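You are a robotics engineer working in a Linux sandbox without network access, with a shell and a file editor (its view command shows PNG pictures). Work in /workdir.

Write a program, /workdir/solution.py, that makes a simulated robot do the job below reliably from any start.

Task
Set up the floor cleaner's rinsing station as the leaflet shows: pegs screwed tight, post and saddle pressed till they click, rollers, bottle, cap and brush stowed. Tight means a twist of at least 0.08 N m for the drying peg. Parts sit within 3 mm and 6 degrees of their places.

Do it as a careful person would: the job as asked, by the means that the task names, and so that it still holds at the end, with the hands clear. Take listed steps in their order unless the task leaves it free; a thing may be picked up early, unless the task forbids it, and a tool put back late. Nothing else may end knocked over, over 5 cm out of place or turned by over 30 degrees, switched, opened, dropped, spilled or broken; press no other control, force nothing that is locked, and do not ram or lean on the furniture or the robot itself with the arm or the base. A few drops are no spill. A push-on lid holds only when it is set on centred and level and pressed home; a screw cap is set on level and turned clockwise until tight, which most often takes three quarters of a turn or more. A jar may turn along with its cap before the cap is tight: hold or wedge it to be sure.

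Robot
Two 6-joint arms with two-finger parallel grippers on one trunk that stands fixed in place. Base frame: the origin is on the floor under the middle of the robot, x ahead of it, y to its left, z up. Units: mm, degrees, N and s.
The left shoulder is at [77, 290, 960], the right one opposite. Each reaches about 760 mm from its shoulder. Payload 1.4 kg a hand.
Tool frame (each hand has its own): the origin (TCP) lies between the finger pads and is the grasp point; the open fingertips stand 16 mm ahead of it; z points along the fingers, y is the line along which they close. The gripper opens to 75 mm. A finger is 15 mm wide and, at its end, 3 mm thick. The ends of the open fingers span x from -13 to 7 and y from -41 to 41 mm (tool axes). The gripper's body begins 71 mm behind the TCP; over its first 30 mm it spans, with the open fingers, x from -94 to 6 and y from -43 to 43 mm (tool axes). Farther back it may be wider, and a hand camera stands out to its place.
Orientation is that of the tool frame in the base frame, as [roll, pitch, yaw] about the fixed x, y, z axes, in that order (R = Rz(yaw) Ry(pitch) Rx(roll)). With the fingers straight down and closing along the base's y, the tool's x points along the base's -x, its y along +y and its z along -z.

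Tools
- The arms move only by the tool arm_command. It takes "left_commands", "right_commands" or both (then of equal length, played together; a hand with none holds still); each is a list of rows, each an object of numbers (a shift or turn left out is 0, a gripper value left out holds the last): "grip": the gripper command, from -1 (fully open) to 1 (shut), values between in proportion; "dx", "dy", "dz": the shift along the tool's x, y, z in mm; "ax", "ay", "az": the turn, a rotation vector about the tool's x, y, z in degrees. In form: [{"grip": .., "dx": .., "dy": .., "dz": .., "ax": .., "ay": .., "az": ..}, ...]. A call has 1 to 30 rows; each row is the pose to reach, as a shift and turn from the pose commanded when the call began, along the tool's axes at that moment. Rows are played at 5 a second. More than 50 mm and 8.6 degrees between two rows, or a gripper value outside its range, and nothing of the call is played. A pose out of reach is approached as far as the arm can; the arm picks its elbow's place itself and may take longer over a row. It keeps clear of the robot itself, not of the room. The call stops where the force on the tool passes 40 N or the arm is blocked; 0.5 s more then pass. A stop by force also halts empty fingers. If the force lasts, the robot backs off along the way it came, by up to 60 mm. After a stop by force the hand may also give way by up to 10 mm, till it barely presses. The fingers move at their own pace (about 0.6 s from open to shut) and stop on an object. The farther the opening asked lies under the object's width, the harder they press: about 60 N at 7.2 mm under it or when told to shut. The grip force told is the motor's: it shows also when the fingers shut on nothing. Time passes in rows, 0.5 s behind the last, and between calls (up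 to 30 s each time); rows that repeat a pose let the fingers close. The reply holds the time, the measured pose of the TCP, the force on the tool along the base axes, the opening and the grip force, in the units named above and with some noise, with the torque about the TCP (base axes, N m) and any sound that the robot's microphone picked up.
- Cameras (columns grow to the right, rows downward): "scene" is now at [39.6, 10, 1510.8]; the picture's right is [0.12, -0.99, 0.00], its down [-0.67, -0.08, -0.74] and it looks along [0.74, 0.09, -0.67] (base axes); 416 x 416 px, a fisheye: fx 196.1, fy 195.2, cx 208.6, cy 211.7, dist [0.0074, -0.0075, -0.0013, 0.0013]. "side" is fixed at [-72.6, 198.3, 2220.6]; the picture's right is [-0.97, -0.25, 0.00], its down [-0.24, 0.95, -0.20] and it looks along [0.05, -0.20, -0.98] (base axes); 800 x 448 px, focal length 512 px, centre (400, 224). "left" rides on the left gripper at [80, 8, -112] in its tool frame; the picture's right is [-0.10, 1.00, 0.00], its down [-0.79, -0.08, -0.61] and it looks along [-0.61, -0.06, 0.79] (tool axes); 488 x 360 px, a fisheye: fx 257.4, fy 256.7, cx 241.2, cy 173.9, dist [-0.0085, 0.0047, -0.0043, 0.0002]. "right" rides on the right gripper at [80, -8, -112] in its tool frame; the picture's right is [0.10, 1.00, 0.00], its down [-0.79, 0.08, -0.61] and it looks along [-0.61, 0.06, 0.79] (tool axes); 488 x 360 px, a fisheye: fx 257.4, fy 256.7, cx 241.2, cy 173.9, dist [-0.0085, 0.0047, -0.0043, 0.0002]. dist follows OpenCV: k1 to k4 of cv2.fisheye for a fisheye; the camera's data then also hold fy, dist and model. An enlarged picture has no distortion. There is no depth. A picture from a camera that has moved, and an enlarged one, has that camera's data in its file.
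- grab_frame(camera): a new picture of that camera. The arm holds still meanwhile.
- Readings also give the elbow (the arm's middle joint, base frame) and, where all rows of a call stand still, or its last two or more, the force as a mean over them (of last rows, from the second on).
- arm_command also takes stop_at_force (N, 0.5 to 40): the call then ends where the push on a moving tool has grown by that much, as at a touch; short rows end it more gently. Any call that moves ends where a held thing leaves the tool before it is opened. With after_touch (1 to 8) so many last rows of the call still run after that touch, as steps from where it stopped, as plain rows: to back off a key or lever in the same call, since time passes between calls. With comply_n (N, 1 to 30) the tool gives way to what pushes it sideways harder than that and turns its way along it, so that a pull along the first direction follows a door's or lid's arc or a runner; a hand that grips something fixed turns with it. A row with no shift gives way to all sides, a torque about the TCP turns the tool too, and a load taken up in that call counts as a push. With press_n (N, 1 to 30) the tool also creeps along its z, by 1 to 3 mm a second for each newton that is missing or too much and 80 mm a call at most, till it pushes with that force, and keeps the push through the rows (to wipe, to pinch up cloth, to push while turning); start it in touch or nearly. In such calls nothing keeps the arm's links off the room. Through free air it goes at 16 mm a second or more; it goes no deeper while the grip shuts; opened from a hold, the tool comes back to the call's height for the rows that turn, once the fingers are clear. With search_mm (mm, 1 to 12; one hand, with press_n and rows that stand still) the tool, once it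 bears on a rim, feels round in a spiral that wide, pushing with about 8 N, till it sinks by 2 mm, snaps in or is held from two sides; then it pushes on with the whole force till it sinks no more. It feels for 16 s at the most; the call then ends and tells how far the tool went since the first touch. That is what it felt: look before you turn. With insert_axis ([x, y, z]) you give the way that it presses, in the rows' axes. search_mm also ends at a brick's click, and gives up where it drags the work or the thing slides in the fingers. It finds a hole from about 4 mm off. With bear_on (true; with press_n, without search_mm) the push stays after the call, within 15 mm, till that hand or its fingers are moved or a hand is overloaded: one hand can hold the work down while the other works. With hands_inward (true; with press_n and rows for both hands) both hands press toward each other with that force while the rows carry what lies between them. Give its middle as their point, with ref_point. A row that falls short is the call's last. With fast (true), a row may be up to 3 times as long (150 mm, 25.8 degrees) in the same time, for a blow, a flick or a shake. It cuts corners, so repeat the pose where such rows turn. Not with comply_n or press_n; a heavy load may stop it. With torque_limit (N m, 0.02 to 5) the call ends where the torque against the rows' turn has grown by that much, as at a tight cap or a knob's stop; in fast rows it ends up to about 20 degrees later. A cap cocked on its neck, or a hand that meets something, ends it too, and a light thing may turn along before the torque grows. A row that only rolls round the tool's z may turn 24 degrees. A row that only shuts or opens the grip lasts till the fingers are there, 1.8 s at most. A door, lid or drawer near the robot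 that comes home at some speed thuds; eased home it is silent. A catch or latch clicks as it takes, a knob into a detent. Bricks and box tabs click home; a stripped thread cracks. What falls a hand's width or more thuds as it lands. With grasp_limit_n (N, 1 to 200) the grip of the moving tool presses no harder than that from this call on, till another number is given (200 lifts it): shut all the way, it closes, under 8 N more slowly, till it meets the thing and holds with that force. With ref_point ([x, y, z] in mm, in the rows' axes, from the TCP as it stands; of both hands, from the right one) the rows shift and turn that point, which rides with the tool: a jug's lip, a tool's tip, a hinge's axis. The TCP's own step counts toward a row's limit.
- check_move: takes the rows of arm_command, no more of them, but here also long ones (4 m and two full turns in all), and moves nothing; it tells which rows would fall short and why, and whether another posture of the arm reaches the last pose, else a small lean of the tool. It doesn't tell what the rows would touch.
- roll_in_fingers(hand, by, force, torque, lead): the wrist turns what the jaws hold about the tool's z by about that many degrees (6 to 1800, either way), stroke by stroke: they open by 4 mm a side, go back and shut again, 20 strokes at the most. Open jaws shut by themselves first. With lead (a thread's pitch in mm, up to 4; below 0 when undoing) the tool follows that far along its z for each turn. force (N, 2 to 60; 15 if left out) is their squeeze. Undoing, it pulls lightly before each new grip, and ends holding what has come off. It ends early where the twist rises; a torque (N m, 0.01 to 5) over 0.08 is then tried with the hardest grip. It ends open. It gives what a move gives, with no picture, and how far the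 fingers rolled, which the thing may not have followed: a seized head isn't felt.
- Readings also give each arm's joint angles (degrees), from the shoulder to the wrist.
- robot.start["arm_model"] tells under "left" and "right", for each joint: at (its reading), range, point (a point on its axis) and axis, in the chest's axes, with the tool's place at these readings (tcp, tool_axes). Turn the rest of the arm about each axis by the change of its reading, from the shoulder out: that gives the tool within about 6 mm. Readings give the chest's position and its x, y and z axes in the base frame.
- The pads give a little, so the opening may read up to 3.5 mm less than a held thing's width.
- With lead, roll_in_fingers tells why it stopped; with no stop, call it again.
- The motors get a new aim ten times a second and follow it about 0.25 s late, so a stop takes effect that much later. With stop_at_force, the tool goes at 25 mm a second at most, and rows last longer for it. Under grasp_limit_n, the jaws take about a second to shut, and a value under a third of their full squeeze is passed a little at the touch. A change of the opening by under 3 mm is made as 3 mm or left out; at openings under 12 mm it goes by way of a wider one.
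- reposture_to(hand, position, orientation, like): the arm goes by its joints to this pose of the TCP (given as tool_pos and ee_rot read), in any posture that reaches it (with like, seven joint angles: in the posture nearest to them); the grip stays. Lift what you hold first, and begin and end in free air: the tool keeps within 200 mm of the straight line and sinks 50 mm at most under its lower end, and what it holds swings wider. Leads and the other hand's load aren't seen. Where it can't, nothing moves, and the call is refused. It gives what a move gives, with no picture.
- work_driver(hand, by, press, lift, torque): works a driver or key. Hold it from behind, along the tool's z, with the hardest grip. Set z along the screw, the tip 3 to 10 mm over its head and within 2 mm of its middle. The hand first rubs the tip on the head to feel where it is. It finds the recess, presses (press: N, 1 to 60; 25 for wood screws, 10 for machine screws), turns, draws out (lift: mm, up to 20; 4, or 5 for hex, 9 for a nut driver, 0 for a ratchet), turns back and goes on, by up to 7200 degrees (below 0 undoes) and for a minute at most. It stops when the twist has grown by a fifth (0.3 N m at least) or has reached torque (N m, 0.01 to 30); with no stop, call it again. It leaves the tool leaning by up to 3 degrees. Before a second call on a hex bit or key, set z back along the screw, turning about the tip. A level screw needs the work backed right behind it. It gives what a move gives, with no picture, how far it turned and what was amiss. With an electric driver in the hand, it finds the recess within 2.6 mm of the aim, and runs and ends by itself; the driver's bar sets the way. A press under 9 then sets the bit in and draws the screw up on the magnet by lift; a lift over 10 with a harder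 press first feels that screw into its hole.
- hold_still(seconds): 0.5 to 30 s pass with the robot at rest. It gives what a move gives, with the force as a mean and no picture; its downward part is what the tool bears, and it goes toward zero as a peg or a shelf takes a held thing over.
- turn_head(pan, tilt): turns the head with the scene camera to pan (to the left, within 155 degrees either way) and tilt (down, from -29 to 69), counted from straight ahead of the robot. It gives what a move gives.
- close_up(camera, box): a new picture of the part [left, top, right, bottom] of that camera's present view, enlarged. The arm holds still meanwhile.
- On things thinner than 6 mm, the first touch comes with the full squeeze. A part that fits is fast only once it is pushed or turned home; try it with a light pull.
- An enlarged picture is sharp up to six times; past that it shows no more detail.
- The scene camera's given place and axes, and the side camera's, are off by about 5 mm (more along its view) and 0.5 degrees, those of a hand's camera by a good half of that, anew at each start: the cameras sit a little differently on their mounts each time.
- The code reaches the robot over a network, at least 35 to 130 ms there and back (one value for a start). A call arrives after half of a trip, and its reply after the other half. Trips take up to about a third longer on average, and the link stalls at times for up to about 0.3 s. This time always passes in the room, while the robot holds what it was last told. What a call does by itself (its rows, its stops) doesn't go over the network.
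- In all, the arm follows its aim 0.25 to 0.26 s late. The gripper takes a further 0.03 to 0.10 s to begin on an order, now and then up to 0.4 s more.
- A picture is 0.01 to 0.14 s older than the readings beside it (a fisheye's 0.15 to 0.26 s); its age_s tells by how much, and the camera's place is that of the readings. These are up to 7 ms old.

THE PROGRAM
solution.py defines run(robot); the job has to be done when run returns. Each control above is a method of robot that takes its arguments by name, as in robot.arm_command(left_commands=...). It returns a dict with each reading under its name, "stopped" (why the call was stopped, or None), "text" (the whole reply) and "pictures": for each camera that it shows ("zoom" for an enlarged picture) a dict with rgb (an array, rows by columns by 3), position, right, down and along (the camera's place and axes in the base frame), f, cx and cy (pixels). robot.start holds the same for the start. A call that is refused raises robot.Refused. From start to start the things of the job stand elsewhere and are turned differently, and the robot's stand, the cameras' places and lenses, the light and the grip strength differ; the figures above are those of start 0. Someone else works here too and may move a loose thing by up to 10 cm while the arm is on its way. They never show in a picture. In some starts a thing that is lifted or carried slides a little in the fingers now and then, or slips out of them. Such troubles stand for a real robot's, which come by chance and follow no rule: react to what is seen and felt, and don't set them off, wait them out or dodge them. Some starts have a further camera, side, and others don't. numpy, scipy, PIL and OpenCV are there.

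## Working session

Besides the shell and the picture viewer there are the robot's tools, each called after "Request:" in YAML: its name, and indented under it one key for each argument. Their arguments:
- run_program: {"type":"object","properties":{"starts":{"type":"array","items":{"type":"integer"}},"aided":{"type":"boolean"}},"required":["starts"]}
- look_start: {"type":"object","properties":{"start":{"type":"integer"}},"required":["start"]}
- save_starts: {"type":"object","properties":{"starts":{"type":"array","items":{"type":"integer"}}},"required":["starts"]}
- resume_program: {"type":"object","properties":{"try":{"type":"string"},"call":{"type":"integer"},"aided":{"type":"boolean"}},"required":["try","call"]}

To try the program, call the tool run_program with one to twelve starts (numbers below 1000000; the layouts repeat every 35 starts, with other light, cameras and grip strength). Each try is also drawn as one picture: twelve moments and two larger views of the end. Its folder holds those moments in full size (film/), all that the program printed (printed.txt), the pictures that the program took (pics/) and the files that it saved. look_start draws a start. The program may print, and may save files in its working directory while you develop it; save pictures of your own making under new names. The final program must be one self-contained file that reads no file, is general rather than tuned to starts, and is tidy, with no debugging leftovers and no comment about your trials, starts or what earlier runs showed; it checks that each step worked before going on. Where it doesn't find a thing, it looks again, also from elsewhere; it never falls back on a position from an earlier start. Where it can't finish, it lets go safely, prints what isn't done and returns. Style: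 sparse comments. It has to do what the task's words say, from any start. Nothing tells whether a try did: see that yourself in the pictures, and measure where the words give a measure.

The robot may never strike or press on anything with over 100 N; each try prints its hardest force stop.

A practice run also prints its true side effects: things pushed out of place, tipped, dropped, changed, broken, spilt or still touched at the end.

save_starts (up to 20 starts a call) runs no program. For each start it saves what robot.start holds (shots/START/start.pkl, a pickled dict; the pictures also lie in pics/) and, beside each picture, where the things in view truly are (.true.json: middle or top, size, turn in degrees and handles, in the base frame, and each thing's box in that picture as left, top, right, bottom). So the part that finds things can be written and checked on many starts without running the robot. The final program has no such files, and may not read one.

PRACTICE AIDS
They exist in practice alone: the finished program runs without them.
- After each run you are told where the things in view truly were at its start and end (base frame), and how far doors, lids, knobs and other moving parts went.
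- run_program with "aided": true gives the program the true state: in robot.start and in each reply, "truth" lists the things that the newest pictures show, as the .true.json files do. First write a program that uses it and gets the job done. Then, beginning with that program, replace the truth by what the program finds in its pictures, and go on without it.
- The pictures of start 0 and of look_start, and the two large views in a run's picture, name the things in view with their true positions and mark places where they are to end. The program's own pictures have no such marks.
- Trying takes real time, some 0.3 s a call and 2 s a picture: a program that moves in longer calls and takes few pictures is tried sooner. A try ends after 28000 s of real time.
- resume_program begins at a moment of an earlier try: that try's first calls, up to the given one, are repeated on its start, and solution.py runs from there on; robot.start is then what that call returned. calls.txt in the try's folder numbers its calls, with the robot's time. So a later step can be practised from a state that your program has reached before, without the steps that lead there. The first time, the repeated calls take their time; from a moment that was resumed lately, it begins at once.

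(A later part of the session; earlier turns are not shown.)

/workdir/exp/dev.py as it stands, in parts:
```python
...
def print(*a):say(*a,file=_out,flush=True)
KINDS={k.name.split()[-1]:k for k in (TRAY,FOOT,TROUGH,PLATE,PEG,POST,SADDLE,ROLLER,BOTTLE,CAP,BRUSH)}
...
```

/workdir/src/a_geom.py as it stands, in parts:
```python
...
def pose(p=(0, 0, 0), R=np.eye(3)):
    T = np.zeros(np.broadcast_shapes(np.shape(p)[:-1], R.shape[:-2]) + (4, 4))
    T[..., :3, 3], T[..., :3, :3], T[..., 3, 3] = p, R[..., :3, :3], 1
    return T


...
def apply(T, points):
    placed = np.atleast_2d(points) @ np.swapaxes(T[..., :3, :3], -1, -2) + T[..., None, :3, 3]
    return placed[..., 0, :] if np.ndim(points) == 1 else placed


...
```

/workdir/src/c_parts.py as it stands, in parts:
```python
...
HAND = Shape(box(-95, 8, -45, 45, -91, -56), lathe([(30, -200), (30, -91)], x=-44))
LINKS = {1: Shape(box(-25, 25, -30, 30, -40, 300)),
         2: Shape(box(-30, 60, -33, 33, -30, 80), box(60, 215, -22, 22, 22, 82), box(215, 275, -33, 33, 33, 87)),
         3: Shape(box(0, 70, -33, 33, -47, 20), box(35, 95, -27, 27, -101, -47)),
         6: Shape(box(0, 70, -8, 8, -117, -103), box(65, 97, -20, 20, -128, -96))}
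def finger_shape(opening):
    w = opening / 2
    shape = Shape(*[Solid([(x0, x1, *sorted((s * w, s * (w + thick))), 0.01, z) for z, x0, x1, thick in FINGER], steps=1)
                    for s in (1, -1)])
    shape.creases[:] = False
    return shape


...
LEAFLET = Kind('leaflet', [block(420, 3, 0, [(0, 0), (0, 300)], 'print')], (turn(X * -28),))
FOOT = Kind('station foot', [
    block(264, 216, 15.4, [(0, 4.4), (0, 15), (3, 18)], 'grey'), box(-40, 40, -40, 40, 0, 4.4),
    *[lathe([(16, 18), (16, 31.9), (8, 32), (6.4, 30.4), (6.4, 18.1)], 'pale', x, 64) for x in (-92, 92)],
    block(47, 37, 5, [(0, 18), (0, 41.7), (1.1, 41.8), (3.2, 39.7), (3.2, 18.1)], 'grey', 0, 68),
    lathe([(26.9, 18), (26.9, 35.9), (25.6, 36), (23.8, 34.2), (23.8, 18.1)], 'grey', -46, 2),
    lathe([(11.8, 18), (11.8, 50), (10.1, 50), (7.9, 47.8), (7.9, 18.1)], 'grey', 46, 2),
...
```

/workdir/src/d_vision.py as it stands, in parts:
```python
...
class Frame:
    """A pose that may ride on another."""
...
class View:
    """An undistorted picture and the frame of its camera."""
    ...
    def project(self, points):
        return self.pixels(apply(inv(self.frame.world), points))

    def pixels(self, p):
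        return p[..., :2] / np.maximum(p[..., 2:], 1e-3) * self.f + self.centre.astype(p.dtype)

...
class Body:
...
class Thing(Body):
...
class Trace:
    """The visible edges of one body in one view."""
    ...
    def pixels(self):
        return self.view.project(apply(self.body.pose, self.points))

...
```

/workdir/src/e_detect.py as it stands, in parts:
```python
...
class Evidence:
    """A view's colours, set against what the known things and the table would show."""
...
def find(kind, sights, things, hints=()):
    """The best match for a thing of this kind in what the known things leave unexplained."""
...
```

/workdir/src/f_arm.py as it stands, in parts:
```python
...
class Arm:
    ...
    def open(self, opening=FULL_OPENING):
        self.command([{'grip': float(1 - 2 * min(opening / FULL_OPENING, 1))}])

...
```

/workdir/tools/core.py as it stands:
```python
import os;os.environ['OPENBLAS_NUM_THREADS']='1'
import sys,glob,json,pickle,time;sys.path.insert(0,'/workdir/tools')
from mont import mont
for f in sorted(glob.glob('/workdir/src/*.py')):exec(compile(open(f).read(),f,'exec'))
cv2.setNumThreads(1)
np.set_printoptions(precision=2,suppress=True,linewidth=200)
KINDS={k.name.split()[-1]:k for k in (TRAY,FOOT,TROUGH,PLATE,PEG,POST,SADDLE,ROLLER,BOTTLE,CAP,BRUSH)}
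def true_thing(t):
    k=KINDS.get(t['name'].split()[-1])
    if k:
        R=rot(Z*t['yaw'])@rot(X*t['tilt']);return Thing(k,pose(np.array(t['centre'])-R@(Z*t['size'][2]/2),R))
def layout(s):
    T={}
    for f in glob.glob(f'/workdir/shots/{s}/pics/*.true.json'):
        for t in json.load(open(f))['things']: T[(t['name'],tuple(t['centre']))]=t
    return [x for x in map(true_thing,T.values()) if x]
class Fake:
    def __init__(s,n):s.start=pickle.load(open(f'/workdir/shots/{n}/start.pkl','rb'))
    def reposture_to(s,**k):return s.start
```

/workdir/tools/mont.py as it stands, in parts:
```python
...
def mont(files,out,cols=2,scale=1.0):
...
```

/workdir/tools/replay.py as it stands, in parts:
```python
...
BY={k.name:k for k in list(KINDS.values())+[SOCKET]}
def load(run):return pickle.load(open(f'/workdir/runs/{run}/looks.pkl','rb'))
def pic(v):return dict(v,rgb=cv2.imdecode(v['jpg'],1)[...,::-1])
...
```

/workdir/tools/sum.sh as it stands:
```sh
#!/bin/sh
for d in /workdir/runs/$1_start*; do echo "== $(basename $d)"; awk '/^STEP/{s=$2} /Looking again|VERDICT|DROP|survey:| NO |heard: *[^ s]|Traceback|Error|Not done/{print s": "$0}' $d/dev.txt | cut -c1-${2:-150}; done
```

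```bash
cd /workdir; tools/sum.sh 015; for s in 10 12; do grep stroke runs/015_start$s/dev.txt | sed -n '8,32p' | cut -c1-120; echo; done
```

```text
== 015_start10
2: Looking again: the scrubbing plate does not go in
3: Looking again: the drying peg is not home yet
3: Looking again: the drying peg is not home yet
4: Looking again: the drying peg is not home yet
4: Looking again: the drying peg is not home yet
4: Looking again: the drying peg is not home yet
4: Looking again: the drying peg is not home yet
4: Looking again: the drying peg is not home yet
4: Looking again: the drying peg is not home yet
4: Not done: drying peg, parking post, parking saddle, roller, roller, bottle, measuring cap, brush
4: VERDICT 0.3/0 1.1/0 0.3/0 1.0/0 301.2/90 401.7/90 405.0/0 361.2/0 236.6/0 270.0/0 338.7/0 t2553 cpu137
== 015_start11
3: Looking again: the drying peg is not home yet
3: Looking again: the drying peg is not home yet
4: Looking again: the right arm was stopped: stopped in row 21 (right hand): the held thing left the tool; the commanded pose is now the measured one
4: Looking again: the drying peg is not home yet
4: Looking again: the drying peg is not home yet
4: Looking again: the drying peg is not home yet
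4: Looking again: the drying peg is not home yet
4: Looking again: the drying peg is not home yet
4: Not done: drying peg, parking post, parking saddle, roller, roller, bottle, measuring cap, brush
4: VERDICT 0.6/0 1.1/0 1.5/0 1.7/0 262.4/90 373.4/90 365.1/0 182.3/0 310.4/0 403.1/0 330.9/0 t2540 cpu129
== 015_start12
2: Looking again: the scrubbing plate does not go in
2: Looking again: the scrubbing plate does not go in
2: Looking again: the scrubbing plate does not go in
2:   survey: GONE sad 10/9/30/41 [510. 274. 758.] err 7
2:   survey: GONE sad 40/26/31/100 [505. 280. 758.] err 9
3: Looking again: the drying peg is not home yet
3: Looking again: the drying peg is not home yet
4: Looking again: the drying peg is not home yet
4: Looking again: the drying peg is not home yet
4: Looking again: the drying peg is not home yet
4: Looking again: the drying peg is not home yet
4: Looking again: the drying peg is not home yet
4: Looking again: the drying peg is not home yet
4: Not done: drying peg, parking post, parking saddle, roller, roller, bottle, measuring cap, brush
4: VERDICT 1.0/0 1.7/0 0.6/0 0.8/0 391.8/90 496.1/90 255.6/0 408.6/0 212.4/0 327.5/0 427.6/0 t2677 cpu172
   stroke 217 0 twist 0.02 [ 0.5  0.4  3.5  0.5 -0.5  0.3] [3.1 3.5 0.8] 17.3 9.6 
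   stroke 97 0 twist -0.01 [ 0.   0.2  3.   0.3 -0.5  0.5] [0.3 1.4 1. ] 17.3 9.7 
   stroke -23 0 twist 0.05 [ 2.4 -0.5  2.5 -0.  -1.   0.6] [-0.2  0.   0.4] 17.3 9.9 
   stroke -143 1 twist 0.14 [ 1.3  0.4  2.2 -0.2 -0.9  0.7] [-3.5 -2.7  0. ] 17.3 10.1 
   stroke -263 2 twist 0.08 [ 0.6  0.1  1.1 -0.2 -0.9  0.9] [1.7 1.9 0.1] 17.3 10.2 
   stroke -383 3 twist 0.13 [ 3.5 -0.7  1.5  0.1 -1.2  0.5] [1.4 2.4 1. ] 17.3 14.7 
   stroke -503 4 twist 0.31 [ 2.3  0.2  4.  -0.2 -1.5  1.7] [ 3.3  3.7 -0.1] 17.1 24.4 
   stroke -623 5 twist 0.21 [ 0.9 -0.3  2.6  0.  -0.4  1.5] [-0.5  1.6  2.9] 17.1 23.7 
   stroke -743 6 twist 0.20 [ 1.4  0.3  2.9 -0.1 -1.   1.5] [2.6 1.7 0.8] 17.1 23.3 
   stroke -863 7 twist 0.36 [ 4.5 -0.6  4.1 -0.5 -1.8  2.6] [1.9 2.2 1.7] 17.1 35.4 
   stroke -983 8 twist 0.36 [ 7.3 -1.   4.1 -0.2 -1.8  2.3] [ 1.1  0.4 -0.5] 16.9 34.8 
   stroke -1103 9 twist 0.50 [ 2.  -0.1  2.6 -0.6 -1.2  2.7] [-1.4 -0.4  0.5] 17.1 35.8 
   stroke -1223 10 twist 0.33 [ 0.2  0.5  4.2 -0.2 -1.   2.5] [-1.   1.8  0.6] 16.9 50.2 
   stroke -84 1 twist 0.28 [ 1.7  0.2  3.8 -0.2 -0.9  1.1] [3.1 2.7 2.6] 16.9 29.0 
   stroke -204 2 twist 0.15 [ 1.2 -0.4  0.8  0.1 -0.2  0.9] [0.9 1.5 3.6] 17.1 13.1 
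   stroke -324 3 twist 0.14 [ 1.6 -0.7  2.7  0.  -0.8  0.7] [0.4 1.  1.5] 17.1 13.4 
   stroke -444 4 twist 0.14 [ 2.3 -0.9  4.1 -0.3 -1.2  0.8] [-0.3 -1.4  1.6] 16.9 21.8 
   stroke -564 5 twist 0.21 [ 1.1 -0.7  3.5  0.  -0.8  1.1] [-0.4  0.3  3.5] 16.9 22.9 
   stroke -684 6 twist 0.16 [ 1.6 -0.5  3.6 -0.1 -0.8  0.7] [-0.1 -0.9  3.9] 16.9 20.9 
   stroke -804 7 twist 0.31 [ 1.1 -0.5  3.  -0.2 -0.4  1.9] [-1.9 -1.7  0.5] 16.9 34.0 
   stroke -924 8 twist 0.35 [ 1.8 -0.5  3.6 -0.3 -0.7  2.2] [3.3 3.2 2.3] 16.9 34.4 
   stroke -1044 9 twist 0.31 [ 2.  -0.6  3.4 -0.2 -0.7  2.4] [-0.4  1.   3.3] 16.9 34.6 
   stroke -1164 10 twist 0.26 [ 1.7 -0.4  2.8 -0.4 -0.8  1.9] [-0.7 -0.9  1.2] 16.7 50.1 
   stroke -1284 11 twist 0.23 [ 1.9 -0.6  3.2 -0.3 -0.8  2. ] [-0.7 -0.7  0.7] 16.7 49.6 
   stroke 128 1 twist 0.30 [ 2.6 -2.2  3.4  0.1 -0.1  2.3] [-0.6 -1.7  2.2] 16.9 29.3 

   stroke 229 0 twist 0.03 [ 0.8 -1.5  3.5 -0.4  0.2  0.3] [-2.1 -1.3  5.2] 17.3 14.9 
   stroke 109 0 twist 0.01 [ 0.6 -1.4  3.5 -0.3  0.2  0.2] [-0.2  0.7  5.5] 17.3 15.5 
   stroke -11 1 twist 0.09 [ 2.1 -2.5  3.3 -0.8 -0.5  0.9] [1.9 0.8 5.1] 17.1 15.1 
   stroke -131 2 twist 0.13 [ 1.7 -2.4  1.4 -0.6 -0.2  1.1] [-0.6 -1.5  2.8] 17.1 14.8 
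   stroke -251 3 twist 0.13 [ 1.3 -2.4  1.1 -0.5 -0.1  0.9] [-0.5 -1.5  1.8] 17.3 14.4 
   stroke -371 4 twist 0.17 [ 3.  -3.3  1.8 -0.8 -0.5  0.8] [1.8 2.7 4.7] 17.0 20.2 
   stroke -491 5 twist 0.17 [ 2.2 -2.8  2.2 -0.9 -0.4  1.3] [-0.6 -1.8  3.9] 17.0 19.9 
   stroke -611 6 twist 0.21 [ 1.9 -2.1  2.5 -0.8 -0.3  1.1] [ 0.  -2.5  4.1] 17.0 21.9 
   stroke -731 7 twist 0.20 [ 1.8 -2.4  3.3 -0.8 -0.3  1.8] [-1.3 -2.2  6.1] 16.8 35.2 
   stroke -851 8 twist 0.24 [ 2.  -2.4  3.1 -0.7 -0.4  1.7] [ 0.  -2.6  3.9] 16.8 34.9 
   stroke -971 9 twist 0.27 [ 0.7 -2.   3.4 -0.3  0.1  1.7] [-1.1 -0.9  4.2] 17.0 35.4 
   stroke -1091 10 twist 0.48 [-5.6  2.6  3.9  0.9  1.5  2.3] [-4.2 -2.3  3.8] 16.6 58.2 
   stroke -1211 11 twist 0.43 [-5.7  2.4  3.3  0.6  1.3  2.7] [-1.9 -0.7  6.4] 16.6 57.8 
   stroke -51 1 twist 0.18 [ 3.4 -3.5  3.6 -0.6 -1.2  1.5] [ 1.7 -0.3  4.2] 16.8 27.5 
   stroke -171 2 twist 0.10 [-4.2  1.9  3.1  0.9  0.7  0.7] [0.6 1.  3.5] 17.0 14.1 
   stroke -291 3 twist 0.07 [-4.7  2.3  2.8  0.8  1.1  0.9] [-0.9  0.9  1.2] 17.0 13.5 
   stroke -411 4 twist 0.12 [-5.3  2.9  3.4  1.   1.2  1.2] [-2.5 -1.1  2.4] 16.8 21.9 
   stroke -531 5 twist 0.06 [-5.   2.3  3.   0.9  1.1  1. ] [-0.2  1.6  0.7] 16.8 22.4 
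   stroke -651 6 twist 0.10 [ 2.5 -2.6  2.3 -0.5 -0.4  1.5] [-0.1 -2.8  2.2] 17.0 22.0 
   stroke -771 7 twist 0.23 [ 0.7 -1.6  3.2 -0.2 -0.3  1.9] [ 1.4 -0.3  4.1] 17.0 35.8 
   stroke -891 8 twist 0.18 [-5.7  2.7  3.9  1.5  1.3  1.6] [3.2 3.5 2. ] 16.6 32.6 
   stroke -1011 9 twist 0.18 [-6.4  3.4  3.8  1.3  1.6  1.5] [3.7 2.7 1.3] 16.6 34.4 
   stroke -1131 10 twist 0.27 [ 3.2 -3.5  3.6 -0.4 -1.2  2.5] [ 0.7 -1.8  4.1] 16.5 58.2 
   stroke -1251 11 twist 0.27 [ 3.2 -2.8  3.7 -0.6 -0.9  2.8] [ 4.  -2.   3.5] 16.5 58.2 
   stroke 36 1 twist 0.35 [ 1.7 -1.2  3.   0.1 -0.7  1.6] [3.8 1.4 1.8] 17.0 25.9 
```

```bash
cd /workdir && sed -n '1,/STEP 3/p' runs/015_start12/dev.txt | grep -v -E "^ find([0-9]|1[0-9]|2[0-5]) " | cut -c1-215
```

```text
 look0 [20] t32 l foot ok foH65 foS53 d [-0.1, 0.0, 0.0, -0.0, -0.0, 0.0] arm [1.2, -1.3, -0.1] 1.6 host [] cpu0.2
 look1 [23] t35 l foot ok foH61 foS54 d [0.0, 0.0, 0.0, -0.0, 0.0, 0.0] arm [0.3, -0.9, -3.0] 0.2 host [] cpu0.1
 look2 [26] t37 l foot ok foH63 foS57 d [-0.1, -0.1, 0.0, -0.0, -0.0, 0.0] arm [1.0, 1.7, -5.1] 1.5 host [] cpu0.1
 look3 [29] t40 l foot ok foH72 foS49 d [-0.1, -0.2, 0.0, -0.0, 0.0, 0.1] arm [-1.4, 0.7, 0.5] 0.3 host [] cpu0.1
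 look4 [32] t44 l foot ok foH60 foS53 d [0.1, 0.3, 0.0, -0.0, 0.0, -0.1] arm [0.4, -0.9, 0.1] 0.4 host [] cpu0.1
 look5 [35] t47 l foot ok foH61 foS48 d [0.0, 0.0, 0.0, -0.0, 0.0, -0.1] arm [-1.0, 2.3, -1.2] 0.4 host [] cpu0.1
 look6 [38] t50 l foot ok foH68 foS53 d [-0.0, -0.0, 0.0, -0.0, 0.0, 0.1] arm [-0.1, -0.7, 0.8] 0.2 host [] cpu0.1
 look7 [44] t60 r foot ok foH58 foS49 d [-0.0, -0.0, 0.0, -0.0, 0.0, 0.0] arm [-9.6, 2.7, -0.3] 3.8 host [] cpu0.1
 look8 [47] t62 r foot ok foH59 foS53 d [0.0, 0.1, -0.0, -0.0, 0.0, -0.0] arm [-0.6, 0.2, 4.0] 1.3 host [] cpu0.1
 look9 [50] t65 r foot ok foH64 foS53 d [-0.1, -0.1, 0.0, -0.0, 0.0, -0.0] arm [3.6, 0.6, 0.2] 1.0 host [] cpu0.1
 look10 [53] t69 r foot ok foH67 foS55 d [0.1, 0.2, -0.0, -0.0, 0.0, -0.0] arm [-0.1, -3.6, -1.3] 1.1 host [] cpu0.1
 look11 [56] t72 r foot ok foH65 foS45 d [-0.1, -0.1, 0.0, -0.0, 0.0, 0.1] arm [1.2, 2.4, -1.6] 0.6 host [] cpu0.1
 look12 [59] t74 r foot ok foH59 foS55 d [0.2, 0.0, -0.0, 0.0, 0.0, -0.2] arm [-1.3, -0.9, 1.1] 0.4 host [] cpu0.1
 look13 [62] t76 r foot ok foH69 foS52 d [-0.0, -0.0, 0.0, -0.0, 0.0, 0.0] arm [0.6, 0.4, -0.3] 0.4 host [] cpu0.1
 find26 [73] 2 roller 122/40/71/100 [ 461. -498.  814.] [-0.    0.01  1.  ] err 4 cpu4
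 find27 [75] 2 brush 59/24/50/100 [ 373. -473.  811.] [-0.  0.  1.] err 4 cpu2
 find28 [77] 2 measuring cap 136/48/72/100 [ 322. -452.  755.] [-0.  0.  1.] err 3 cpu3
 find29 [79] 2 drying peg 91/42/61/100 [ 262. -405.  790.] [-0.  0.  1.] err 3 cpu2
 find30 [81] 2 bottle 111/36/70/100 [ 335. -355.  804.] [-0.  0.  1.] err 3 cpu2
 find31 [83] 2 roller 116/36/70/100 [ 451. -349.  814.] [-0.  0.  1.] err 4 cpu2
 find32 [85] 2 drying peg 93/44/63/100 [ 260. -341.  786.] [-0.    0.01  1.  ] err 6 cpu2
 find33 [87] 2 parking post 124/48/66/100 [504. 147. 758.] [ 0.06 -1.   -0.  ] err 2 cpu4
 find34 [89] 2 scrubbing plate 142/68/68/100 [350. 214. 771.] [-0. -0.  1.] err 3 cpu2
 find35 [91] 2 rinsing trough 122/59/53/100 [258. 218. 766.] [-0.   -0.01  1.  ] err 4 cpu3
 find36 [93] 2 parking saddle 97/35/49/100 [510. 274. 758.] [0.74 0.67 0.  ] err 7 cpu5
 confirm tra 137/93/59/72 tra 138/91/64/59 foo 196/97/53/100 lea 121/80/59/100 cpu40
STEP 1 rinsing trough 93
 look14 [98] t160 l trough ok trH58 trS60 d [1.0, -2.3, -0.2, -0.1, -0.1, -0.0] arm [1.7, -1.6, 1.1] 0.4 host [] cpu0.2
 look15 [113] t177 l trough* ok foH68 foS63 trH69 trS62 d [1.6, -0.1, -0.6, -0.4, 0.2, -0.0] arm [1.1, 2.0, -0.7] 0.4 host [0.4] cpu0.6
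 look16 [116] t179 l trough* ok foH68 foS61 trH66 trS56 d [-0.1, -0.0, 0.1, -0.1, 0.1, 0.0] arm [-0.1, -0.0, 0.4] 0.0 host [0.4] cpu0.6
   level 0 height 7.3 [ 1.12 -1.39] [0.4 0.1 1.1]
   wiggled, height 5.1
 look17 [129] t194 l trough* ok foH69 foS61 trH67 trS49 d [2.1, 0.0, 6.7, 0.1, -0.6, -0.1] arm [-0.7, -0.5, -0.3] 0.1 host [0.4] cpu0.6
 look18 [132] t196 l trough* ok foH70 foS60 trH66 trS58 d [-0.0, 0.0, -0.1, -0.1, -0.0, 0.0] arm [0.4, 0.1, 0.3] 0.1 host [0.4] cpu0.6
   level 0 height 2.6 [-0.08 -0.38] [ 0.2  0.5 -0.2]
   level -3 height 0.1 [-0.45 -0.34] [ 2.1 -0.4  0.6]
 look19 [141] t205 l trough ok foH69 foS61 trH60 trS71 d [0.4, 0.1, -0.5, -0.0, 0.0, -0.0] arm [-1.8, -1.6, -0.9] 0.3 host [0.3] cpu0.2
   SEATED rinsing trough False [-0.19  0.35 -0.31] [-0.39 -0.09]
 confirm tra 138/94/60/71 tra 171/111/65/76 foo 179/70/55/100 lea 121/80/60/100 pla 171/86/70/100 tro 165/87/62/97 rol 126/39/73/100 rol 114/37/67/100 bot 96/26/66/100 pos 145/73/63/100 sad 107/43/50/100 cap 116/45/
STEP 2 scrubbing plate 150
 look20 [154] t223 l plate ok plH72 plS73 d [0.5, -2.4, 0.1, -0.0, -0.2, 0.0] arm [2.0, 0.6, 1.4] 0.5 host [] cpu0.2
 look21 [167] t239 l plate* ok foH64 foS61 trH78 trS68 plH66 plS54 d [0.8, 0.2, -3.5, 0.0, 0.4, 0.2] arm [-2.6, -0.4, -1.2] 0.3 host [0.6, 0.5] cpu0.8
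 look22 [171] t242 l plate* ok foH66 foS61 trH64 trS66 plH67 plS52 d [0.1, -0.1, 0.8, -0.1, 0.6, -0.1] arm [0.4, 0.1, 1.0] 0.2 host [0.2, 0.7] cpu0.8
   level 28 height 30.6 [ 0.34 -0.62] [-0.1 -0.5  0.2]
   level -3 height 3.5 [ 0.4  -0.61] [-0.5  0.4  2. ]
   wiggled, height 2.9
 look23 [185] t261 l plate* ok foH64 foS61 trS73 plH69 plS54 d [2.6, -0.0, 5.6, -0.0, -0.4, -0.2] arm [1.2, 1.4, 0.0] 0.2 host [0.1, 0.7] cpu0.8
 look24 [189] t264 l plate* ok foH65 foS62 trH70 trS66 plH73 plS53 d [-0.1, 0.0, 0.8, -0.1, 0.3, -0.0] arm [-0.1, -0.2, 0.8] 0.3 host [0.1, 1.2] cpu0.9
   level 28 height 29.7 [0.49 0.93] [-0.2  0.7 -0.7]
   level -3 height 3.9 [0.44 0.62] [-0.5 -1.1  2.2]
   wiggled, height 4.8
 look25 [200] t280 l plate* ok foH65 foS61 trH83 trS70 plH67 plS55 d [0.2, 0.0, -0.8, 0.1, 0.4, -0.1] arm [-0.0, 0.3, -1.0] 0.2 host [0.5, 0.5] cpu0.8
 look26 [204] t283 l plate* ok foH67 foS61 trH70 trS66 plH72 plS51 d [-0.2, 0.0, 0.4, -0.2, 0.7, 0.0] arm [0.0, -0.3, 0.0] 0.1 host [0.4, 0.3] cpu0.8
   level 28 height 36.6 [-0.72 -0.48] [0.7 1.8 2.3]
   wiggled, height 30.4
   level -3 height 2.9 [-1.59 -0.54] [-0.1  1.1  2.2]
   wiggled, height 2.9
Looking again: the scrubbing plate does not go in
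 confirm tra 138/94/60/71 tra 142/109/65/54 foo 181/72/55/100 lea 122/80/60/100 tro 164/88/61/98 rol 126/39/73/100 rol 114/36/67/100 bot 94/25/65/100 pos 121/72/61/80 sad 2/5/26/30 cap 120/47/64/100 bru 83/39/63/92 
STEP 2 scrubbing plate 227
 look27 [237] t325 l plate* ok foH59 foS60 trH38 trS64 plH65 plS53 d [3.9, -0.3, 13.2, 0.6, -0.7, -0.1] arm [-0.6, -0.0, 0.1] 0.1 host [0.4, 1.0] cpu0.8
 look28 [242] t328 l plate* ok foH65 foS62 trH83 trS73 plH72 plS54 d [0.6, 0.2, -2.0, -0.0, -0.7, 0.0] arm [0.7, 0.2, 0.3] 0.2 host [0.4, 0.5] cpu0.9
   level 28 height 29.8 [-0.77  0.11] [ 0.5 -0.6  0.6]
   level -3 height 3.4 [-0.82  0.11] [0.6 0.1 3.6]
   wiggled, height 3.7
 look29 [253] t345 l plate* ok foH65 foS61 trH78 trS71 plH70 plS54 d [0.0, -0.1, 0.2, -0.0, 0.6, -0.0] arm [-0.4, 0.5, -1.1] 0.2 host [0.1, 0.9] cpu0.8
 look30 [257] t348 l plate* ok foH67 foS62 trH65 trS65 plH70 plS54 d [0.1, 0.1, -0.7, 0.0, 0.3, -0.0] arm [-0.8, -1.2, -0.0] 0.1 host [0.1, 0.6] cpu0.8
   level 28 height 34.1 [-0.65  0.09] [-0.2  0.7  2.1]
   wiggled, height 27.2
   level -3 height 3.8 [-2.16 -0.52] [ 4.  -3.7  2.2]
   wiggled, height 2.8
 look31 [269] t369 l plate* ok foH68 foS62 trS71 plH69 plS55 d [0.8, 0.2, -0.4, -0.3, 0.5, 0.0] arm [1.1, -0.0, 0.4] 0.1 host [0.4, 0.1] cpu0.8
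 look32 [272] t371 l plate* ok foH67 foS62 trH74 trS71 plH72 plS53 d [-0.6, -0.0, 0.2, -0.1, 0.1, 0.0] arm [-0.1, 0.5, 0.2] 0.1 host [0.4, 0.4] cpu0.9
   level 28 height 32.8 [-0.76 -0.03] [-0.7  0.4 -0.1]
   wiggled, height 32.9
Looking again: the scrubbing plate does not go in
 look33 [290] t395 l plate* ok trH73 trS56 plH69 plS56 d [-0.2, -0.1, 0.9, 0.1, -0.3, -0.1] arm [1.6, -2.3, -1.7] 0.7 host [2.7] cpu0.4
 look34 [293] t396 l plate* ok trH79 trS53 plH71 plS54 d [0.7, -0.0, 0.4, -0.1, 0.9, 0.1] arm [-0.3, -1.1, 1.1] 0.6 host [4.2] cpu0.4
 look35 [298] t402 l plate ok plH72 plS74 d [1.5, 0.6, 0.2, -0.1, -0.1, -0.0] arm [-0.4, 0.9, -0.0] 0.9 host [] cpu0.1
 find37 [307] 1 scrubbing plate 164/84/67/100 [352. 215. 770.] [-0. -0.  1.] err 2 cpu1
 find38 [309] 2 scrubbing plate 146/65/68/100 [352. 215. 771.] [-0.01 -0.01  1.  ] err 2 cpu2
 confirm tra 138/94/60/71 tra 171/109/65/77 foo 192/82/55/100 lea 125/83/60/100 tro 159/81/61/98 rol 130/42/73/100 rol 119/41/67/100 bot 93/24/65/100 pos 123/47/65/100 sad 109/44/50/100 cap 118/47/63/100 bru 87/44/6
STEP 2 scrubbing plate 309
 look36 [313] t421 l plate ok plH73 plS69 d [0.9, -2.0, 0.1, -0.4, 0.0, -0.1] arm [1.0, 0.8, 0.7] 0.4 host [] cpu0.2
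 look37 [325] t436 l plate* ok foH67 foS61 trH77 trS70 plH65 plS54 d [0.6, 0.1, -3.4, -0.1, 0.6, 0.3] arm [-0.7, 1.0, -1.1] 0.2 host [0.3, 0.7] cpu0.8
 look38 [330] t440 l plate* ok foH69 foS61 trH70 trS66 plH73 plS49 d [-0.1, -0.2, 1.7, -0.2, 0.5, -0.1] arm [0.1, 0.1, 0.4] 0.1 host [0.2, 0.3] cpu0.8
   level 28 height 37.4 [ 0.96 -1.63] [0.2 0.4 1.3]
   wiggled, height 32.9
 look39 [343] t455 l plate* ok foH67 foS61 trS72 plH69 plS53 d [-0.1, 0.1, -0.4, 0.1, -0.2, -0.1] arm [0.2, 0.4, -0.1] 0.1 host [0.3, 0.2] cpu0.8
 look40 [346] t458 l plate* ok foH67 foS61 trH65 trS69 plH72 plS49 d [0.0, -0.1, 0.4, -0.3, 0.1, 0.1] arm [-0.2, -0.1, 0.4] 0.2 host [0.3, 1.5] cpu0.8
   level 28 height 33.0 [0.08 0.09] [ 1.1 -1.7  0.2]
   wiggled, height 33.0
 look41 [359] t473 l plate* ok foH68 foS61 trS71 plH66 plS53 d [0.2, 0.1, -1.2, 0.3, -0.8, -0.0] arm [-0.3, -0.1, -0.4] 0.2 host [0.4, 0.6] cpu0.7
 look42 [366] t478 l plate* ok foH67 foS62 trH58 trS72 plH67 plS53 d [0.4, -0.1, 1.0, 0.0, 0.6, -0.1] arm [-0.3, -0.8, 1.1] 0.2 host [0.2, 0.6] cpu0.8
   level 28 height 31.2 [-1.1  -0.16] [ 4.1 -5.2 -1.6]
   wiggled, height 31.4
Looking again: the scrubbing plate does not go in
  survey: GONE sad 10/9/30/41 [510. 274. 758.] err 7
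 find39 [387] 1 parking saddle 57/41/58/31 [505. 269. 758.] [ 0.74  0.67 -0.  ] err 3 cpu1
 find40 [389] 2 parking saddle 74/41/50/63 [505. 280. 758.] [0.74 0.68 0.  ] err 9 cpu4
 confirm tra 143/100/60/71 tra 142/116/67/51 foo 193/85/55/100 lea 125/83/60/100 tro 157/80/61/98 rol 110/22/73/100 rol 115/38/67/100 bot 90/22/65/100 pos 101/42/63/80 sad 10/9/30/41 cap 117/45/63/100 bru 88/43/64/9
STEP 2 scrubbing plate 389
 look43 [400] t530 l plate* ok foH65 foS62 trH49 trS67 plH71 plS49 d [3.1, 0.1, 9.5, -0.1, -0.6, 0.1] arm [-0.1, 0.5, -1.1] 0.2 host [0.1, 0.4] cpu0.8
 look44 [405] t534 l plate* ok foH66 foS63 trH68 trS66 plH71 plS54 d [-0.4, -0.0, -0.7, 0.0, -0.5, 0.1] arm [-0.9, -0.9, 0.0] 0.1 host [0.3, 0.2] cpu0.8
   level 28 height 28.1 [-0.85  0.9 ] [ 0.7 -1.1 -0.1]
   level -3 height 2.5 [-0.97  0.51] [-0.5  1.1  1.7]
 look45 [416] t545 l plate ok foH71 foS63 trH68 trS71 plH66 plS71 d [1.6, 0.1, -1.4, -0.0, -0.2, -0.0] arm [0.2, 0.1, -0.2] 0.2 host [0.1, 0.6] cpu0.3
   SEATED scrubbing plate False [-0.29 -1.03  0.57] [-0.68  0.02]
  survey: GONE sad 40/26/31/100 [505. 280. 758.] err 9
 find41 [425] 1 parking saddle 128/43/58/100 [505. 270. 758.] [0.74 0.67 0.  ] err 2 cpu1
 find42 [427] 2 parking saddle 130/49/58/100 [505. 269. 758.] [0.74 0.67 0.  ] err 2 cpu4
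 confirm tra 138/94/60/71 tra 185/113/65/88 foo 157/60/51/100 lea 125/83/60/100 pla 95/60/65/73 tro 66/26/51/54 rol 129/43/72/100 rol 117/41/66/100 bot 93/24/65/100 pos 123/48/64/100 sad 40/26/31/100 cap 118/48/62/1
STEP 3 drying peg 427
```

```bash
cd /workdir && cat > tools/refind.py <<'E'
from replay import *
BY['leaflet']=LEAFLET
def finds(run):return pickle.load(open(f'/workdir/runs/{run}/finds.pkl','rb'))
def limb(sec,T):
    for s in [HAND,*LINKS.values()]:
        if np.array_equal(s.solids[0].sections,sec):return Body(s,Frame(T))
    return Body(finger_shape(2*sec[0,2]),Frame(T))
def setup(F):
    sights=[Evidence(View(pic(s),Frame(c)),F['top'],[limb(*l) for l in s['limbs']]) for s,c in zip(F['sights'],F['cams'])]
    return BY.get(F['kind'],FOOT),sights,[Thing(BY[n],T) for n,T in F['things']],F['hints']
def fmt(m):return '/'.join('%.0f'%(100*x) for x in (m.merit,m.colour,m.support,m.seen))
def crops(kind,sights,T,size=380):
    out=[];t=Thing(kind,T)
    for s in sights:
        v=s.view;uv=v.project(apply(T,kind.shape.outposts));c=(uv.min(0)+uv.max(0))/2;k=size/(np.ptp(uv,axis=0).max()*1.8)
        M=np.array([[k,0,size/2-k*c[0]],[0,k,size/2-k*c[1]]]);im=cv2.warpAffine((255*(v.rgb[...,::-1]/255.)**.7).astype('u1'),M,(size,size),flags=cv2.INTER_CUBIC)
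        for u in Trace(v,t,s.bodies).pixels()*k+M[:,2]:cv2.circle(im,tuple(int(x) for x in u*16),12,(0,0,255),-1,cv2.LINE_AA,4)
        out.append(im)
    return out
if __name__=='__main__':
    FF=finds(sys.argv[1]);ims=[];_a=appraise
    def appraise(kind,T,sights,spread):
        m=_a(kind,T,sights,spread)
        if os.environ.get('V'):print('   ',apply(T,kind.shape.middle).round(),'->',apply(m.pose,kind.shape.middle).round(),m.pose[:3,2],fmt(m))
        return m
    import core;core.appraise=appraise
    for k in map(int,sys.argv[2:]):
        kind,sights,things,hints=setup(FF[k]);m=find(kind,sights,things,hints)
        print(k,kind.name,fmt(m),apply(m.pose,kind.shape.middle).round(),m.pose[:3,2],[(t['centre'],t['tilt']) for t in FF[k]['truth'] if KINDS.get(t['name'].split()[-1]) is kind]);ims+=crops(kind,sights,m.pose)
    mont(ims,'/workdir/v/a.png',min(4,len(ims)))
E
V=1 ./py tools/refind.py 015_start12 36 40; grep -h " 2 " runs/015_start1[01]/dev.txt | grep find | awk '{print $4,$5,$6}' | tr '\n' ';' | cut -c1-1500; grep -B3 -A8 "left the tool" runs/015_start11/dev.txt | cut -c1-200
```

```text
    [512. 282. 758.] -> [510. 274. 758.] [0.74 0.67 0.  ] 96/36/48/100
    [503. 270. 758.] -> [505. 270. 758.] [0.74 0.68 0.  ] 49/32/32/100
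    [508. 272. 758.] -> [505. 270. 758.] [0.74 0.68 0.  ] 59/34/35/100
    [512. 278. 758.] -> [510. 274. 758.] [0.74 0.67 0.  ] 81/36/43/100
    [502. 269. 766.] -> [499. 269. 765.] [ 0. -0.  1.] 15/25/21/100
    [512. 272. 766.] -> [515. 277. 766.] [-0. -0.  1.] 21/22/25/100
    [510. 267. 766.] -> [510. 265. 766.] [-0.  0.  1.] 13/26/19/100
    [505. 270. 758.] -> [505. 270. 758.] [0.74 0.67 0.  ] 59/33/35/100
    [508. 272. 761.] -> [507. 270. 757.] [ 0.72  0.61 -0.32] 42/31/29/100
    [510. 273. 762.] -> [507. 272. 764.] [0.74 0.67 0.01] 90/34/47/100
    [506. 268. 763.] -> [505. 269. 760.] [ 0.7   0.62 -0.36] 40/35/27/100
    [507. 270. 764.] -> [510. 273. 761.] [ 0.81  0.58 -0.  ] 45/29/31/100
    [506. 271. 763.] -> [506. 269. 759.] [ 0.65  0.69 -0.32] 31/31/25/100
    [505. 270. 763.] -> [501. 268. 762.] [ 0.76  0.64 -0.11] 35/35/25/100
    [508. 271. 764.] -> [504. 267. 759.] [ 0.74  0.64 -0.19] 54/41/30/100
    [503. 267. 764.] -> [501. 268. 764.] [ 0.71  0.59 -0.38] 24/29/23/100
    [510. 274. 758.] -> [506. 271. 764.] [0.74 0.67 0.01] 80/35/42/100
36 parking saddle 96/36/48/100 [510. 274. 758.] [0.74 0.67 0.  ] [([504.0, 271.0, 760.0], 90)]
    [504. 285. 758.] -> [505. 279. 758.] [0.74 0.68 0.  ] 71/38/50/64
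    [509. 271. 766.] -> [510. 274. 765.] [-0.  0.  1.] 26/30/27/71
    [508. 268. 766.] -> [513. 273. 766.] [-0.  0.  1.] 21/26/26/73
    [505. 269. 758.] -> [505. 270. 758.] [0.74 0.67 0.  ] 29/30/30/66
    [503. 283. 759.] -> [503. 275. 766.] [0.74 0.67 0.02] 80/36/54/66
    [504. 278. 761.] -> [503. 275. 766.] [0.74 0.67 0.02] 72/37/49/66
    [505. 282. 759.] -> [504. 274. 766.] [0.74 0.67 0.02] 80/37/53/66
    [505. 280. 760.] -> [503. 275. 766.] [0.74 0.67 0.02] 77/36/52/66
    [507. 274. 763.] -> [507. 272. 765.] [0.75 0.66 0.01] 66/33/46/70
    [505. 276. 763.] -> [505. 273. 769.] [0.74 0.67 0.11] 38/33/33/69
    [506. 284. 760.] -> [502. 276. 765.] [0.74 0.67 0.01] 75/37/52/65
    [504. 272. 764.] -> [506. 270. 765.] [ 0.75  0.66 -0.12] 48/32/37/68
    [505. 279. 758.] -> [506. 272. 766.] [0.74 0.67 0.02] 73/32/51/69
40 parking saddle 71/38/50/64 [505. 279. 758.] [0.74 0.68 0.  ] [([504.0, 271.0, 760.0], 90)]
brush 57/27/47/100 [;roller 103/37/65/90 [;drying peg 103/51/63/100;roller 113/44/63/100 [;measuring cap 132/52/67/100;bottle 94/31/63/100 [;drying peg 88/39/62/100;parking post 112/33/68/100;rinsing trough 120/51/55/100;scrubbing plate 135/57/69/100;parking saddle 112/45/53/96;drying peg 91/35/68/97;drying peg 89/34/70/97;drying peg 101/41/71/96;drying peg 107/45/72/98;drying peg 102/37/73/97;drying peg 97/41/66/98;drying peg 104/49/66/96;rinsing trough 123/64/51/100;brush 71/33/53/100 [;roller 88/30/59/98 [;measuring cap 136/61/73/86;drying peg 101/46/65/100;bottle 103/36/65/100 [;roller 90/28/63/93 [;drying peg 99/51/59/100;parking post 110/38/65/100;scrubbing plate 139/61/68/100;rinsing trough 111/53/51/98;parking saddle 125/46/57/98;drying peg 111/47/75/96;drying peg 108/47/71/96;drying peg 104/45/70/96;drying peg 110/47/73/96;drying peg 105/40/74/95;drying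 peg 101/47/66/97;drying peg 115/53/71/96;
   stroke -789 4 twist 0.17 [-0.  -1.3  2.1  0.1 -0.   0.6] [-2.1 -3.   0.6] 16.8 21.6 
   stroke -909 4 twist 0.11 [ 1.3 -1.9  2.8 -0.2  0.1  0.4] [4.1 3.3 0.9] 17.1 23.6 
   stroke -1029 5 twist 0.29 [-1.3 -0.7  0.2 -0.2  0.5  1.2] [-7.3 -8.4  0.1] 17.1 24.1 
   [638] STOPPED stopped in row 21 (right hand): the held thing left the tool; the commanded pose is now the measured one
Looking again: the right arm was stopped: stopped in row 21 (right hand): the held thing left the tool; the commanded pose is now the measured one
 find41 [651] 1 drying peg 91/33/67/100 [513. -34. 814.] [-0.  0.  1.] err 12 cpu1
 find42 [653] 2 drying peg 104/45/70/96 [519. -34. 806.] [-0.01 -0.    1.  ] err 5 cpu2
 confirm tra 140/108/54/73 tra 158/102/54/92 foo 125/38/49/100 lea 152/100/80/89 pla 92/72/60/65 tro 47/15/44/58 rol 123/43/68/100 rol 102/37/61/100 bot 93/32/61/100 pos 130/57/65/100 sad 102/46/49/96
STEP 4 drying peg 653
 look35 [658] t1474 r peg ok peH78 peS75 d [3.2, -0.5, 0.0, -0.2, -0.2, 0.8] arm [-0.3, 0.4, -1.2] 0.2 host [] cpu0.2
   stroke -95 1 twist 0.37 [-2.9 -0.4  3.3  0.3  1.   1.1] [-4.6 -5.3 -0.7] 17.1 30.0 
   stroke -215 2 twist 0.15 [ 0.6 -1.8  4.   0.1 -0.8  0.4] [-2.3 -2.8  0.1] 17.1 13.6 
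   stroke -335 3 twist 0.14 [-1.  -0.9 -1.  -0.   0.8  0.7] [-1.7 -3.4  0.6] 17.1 14.6 
```

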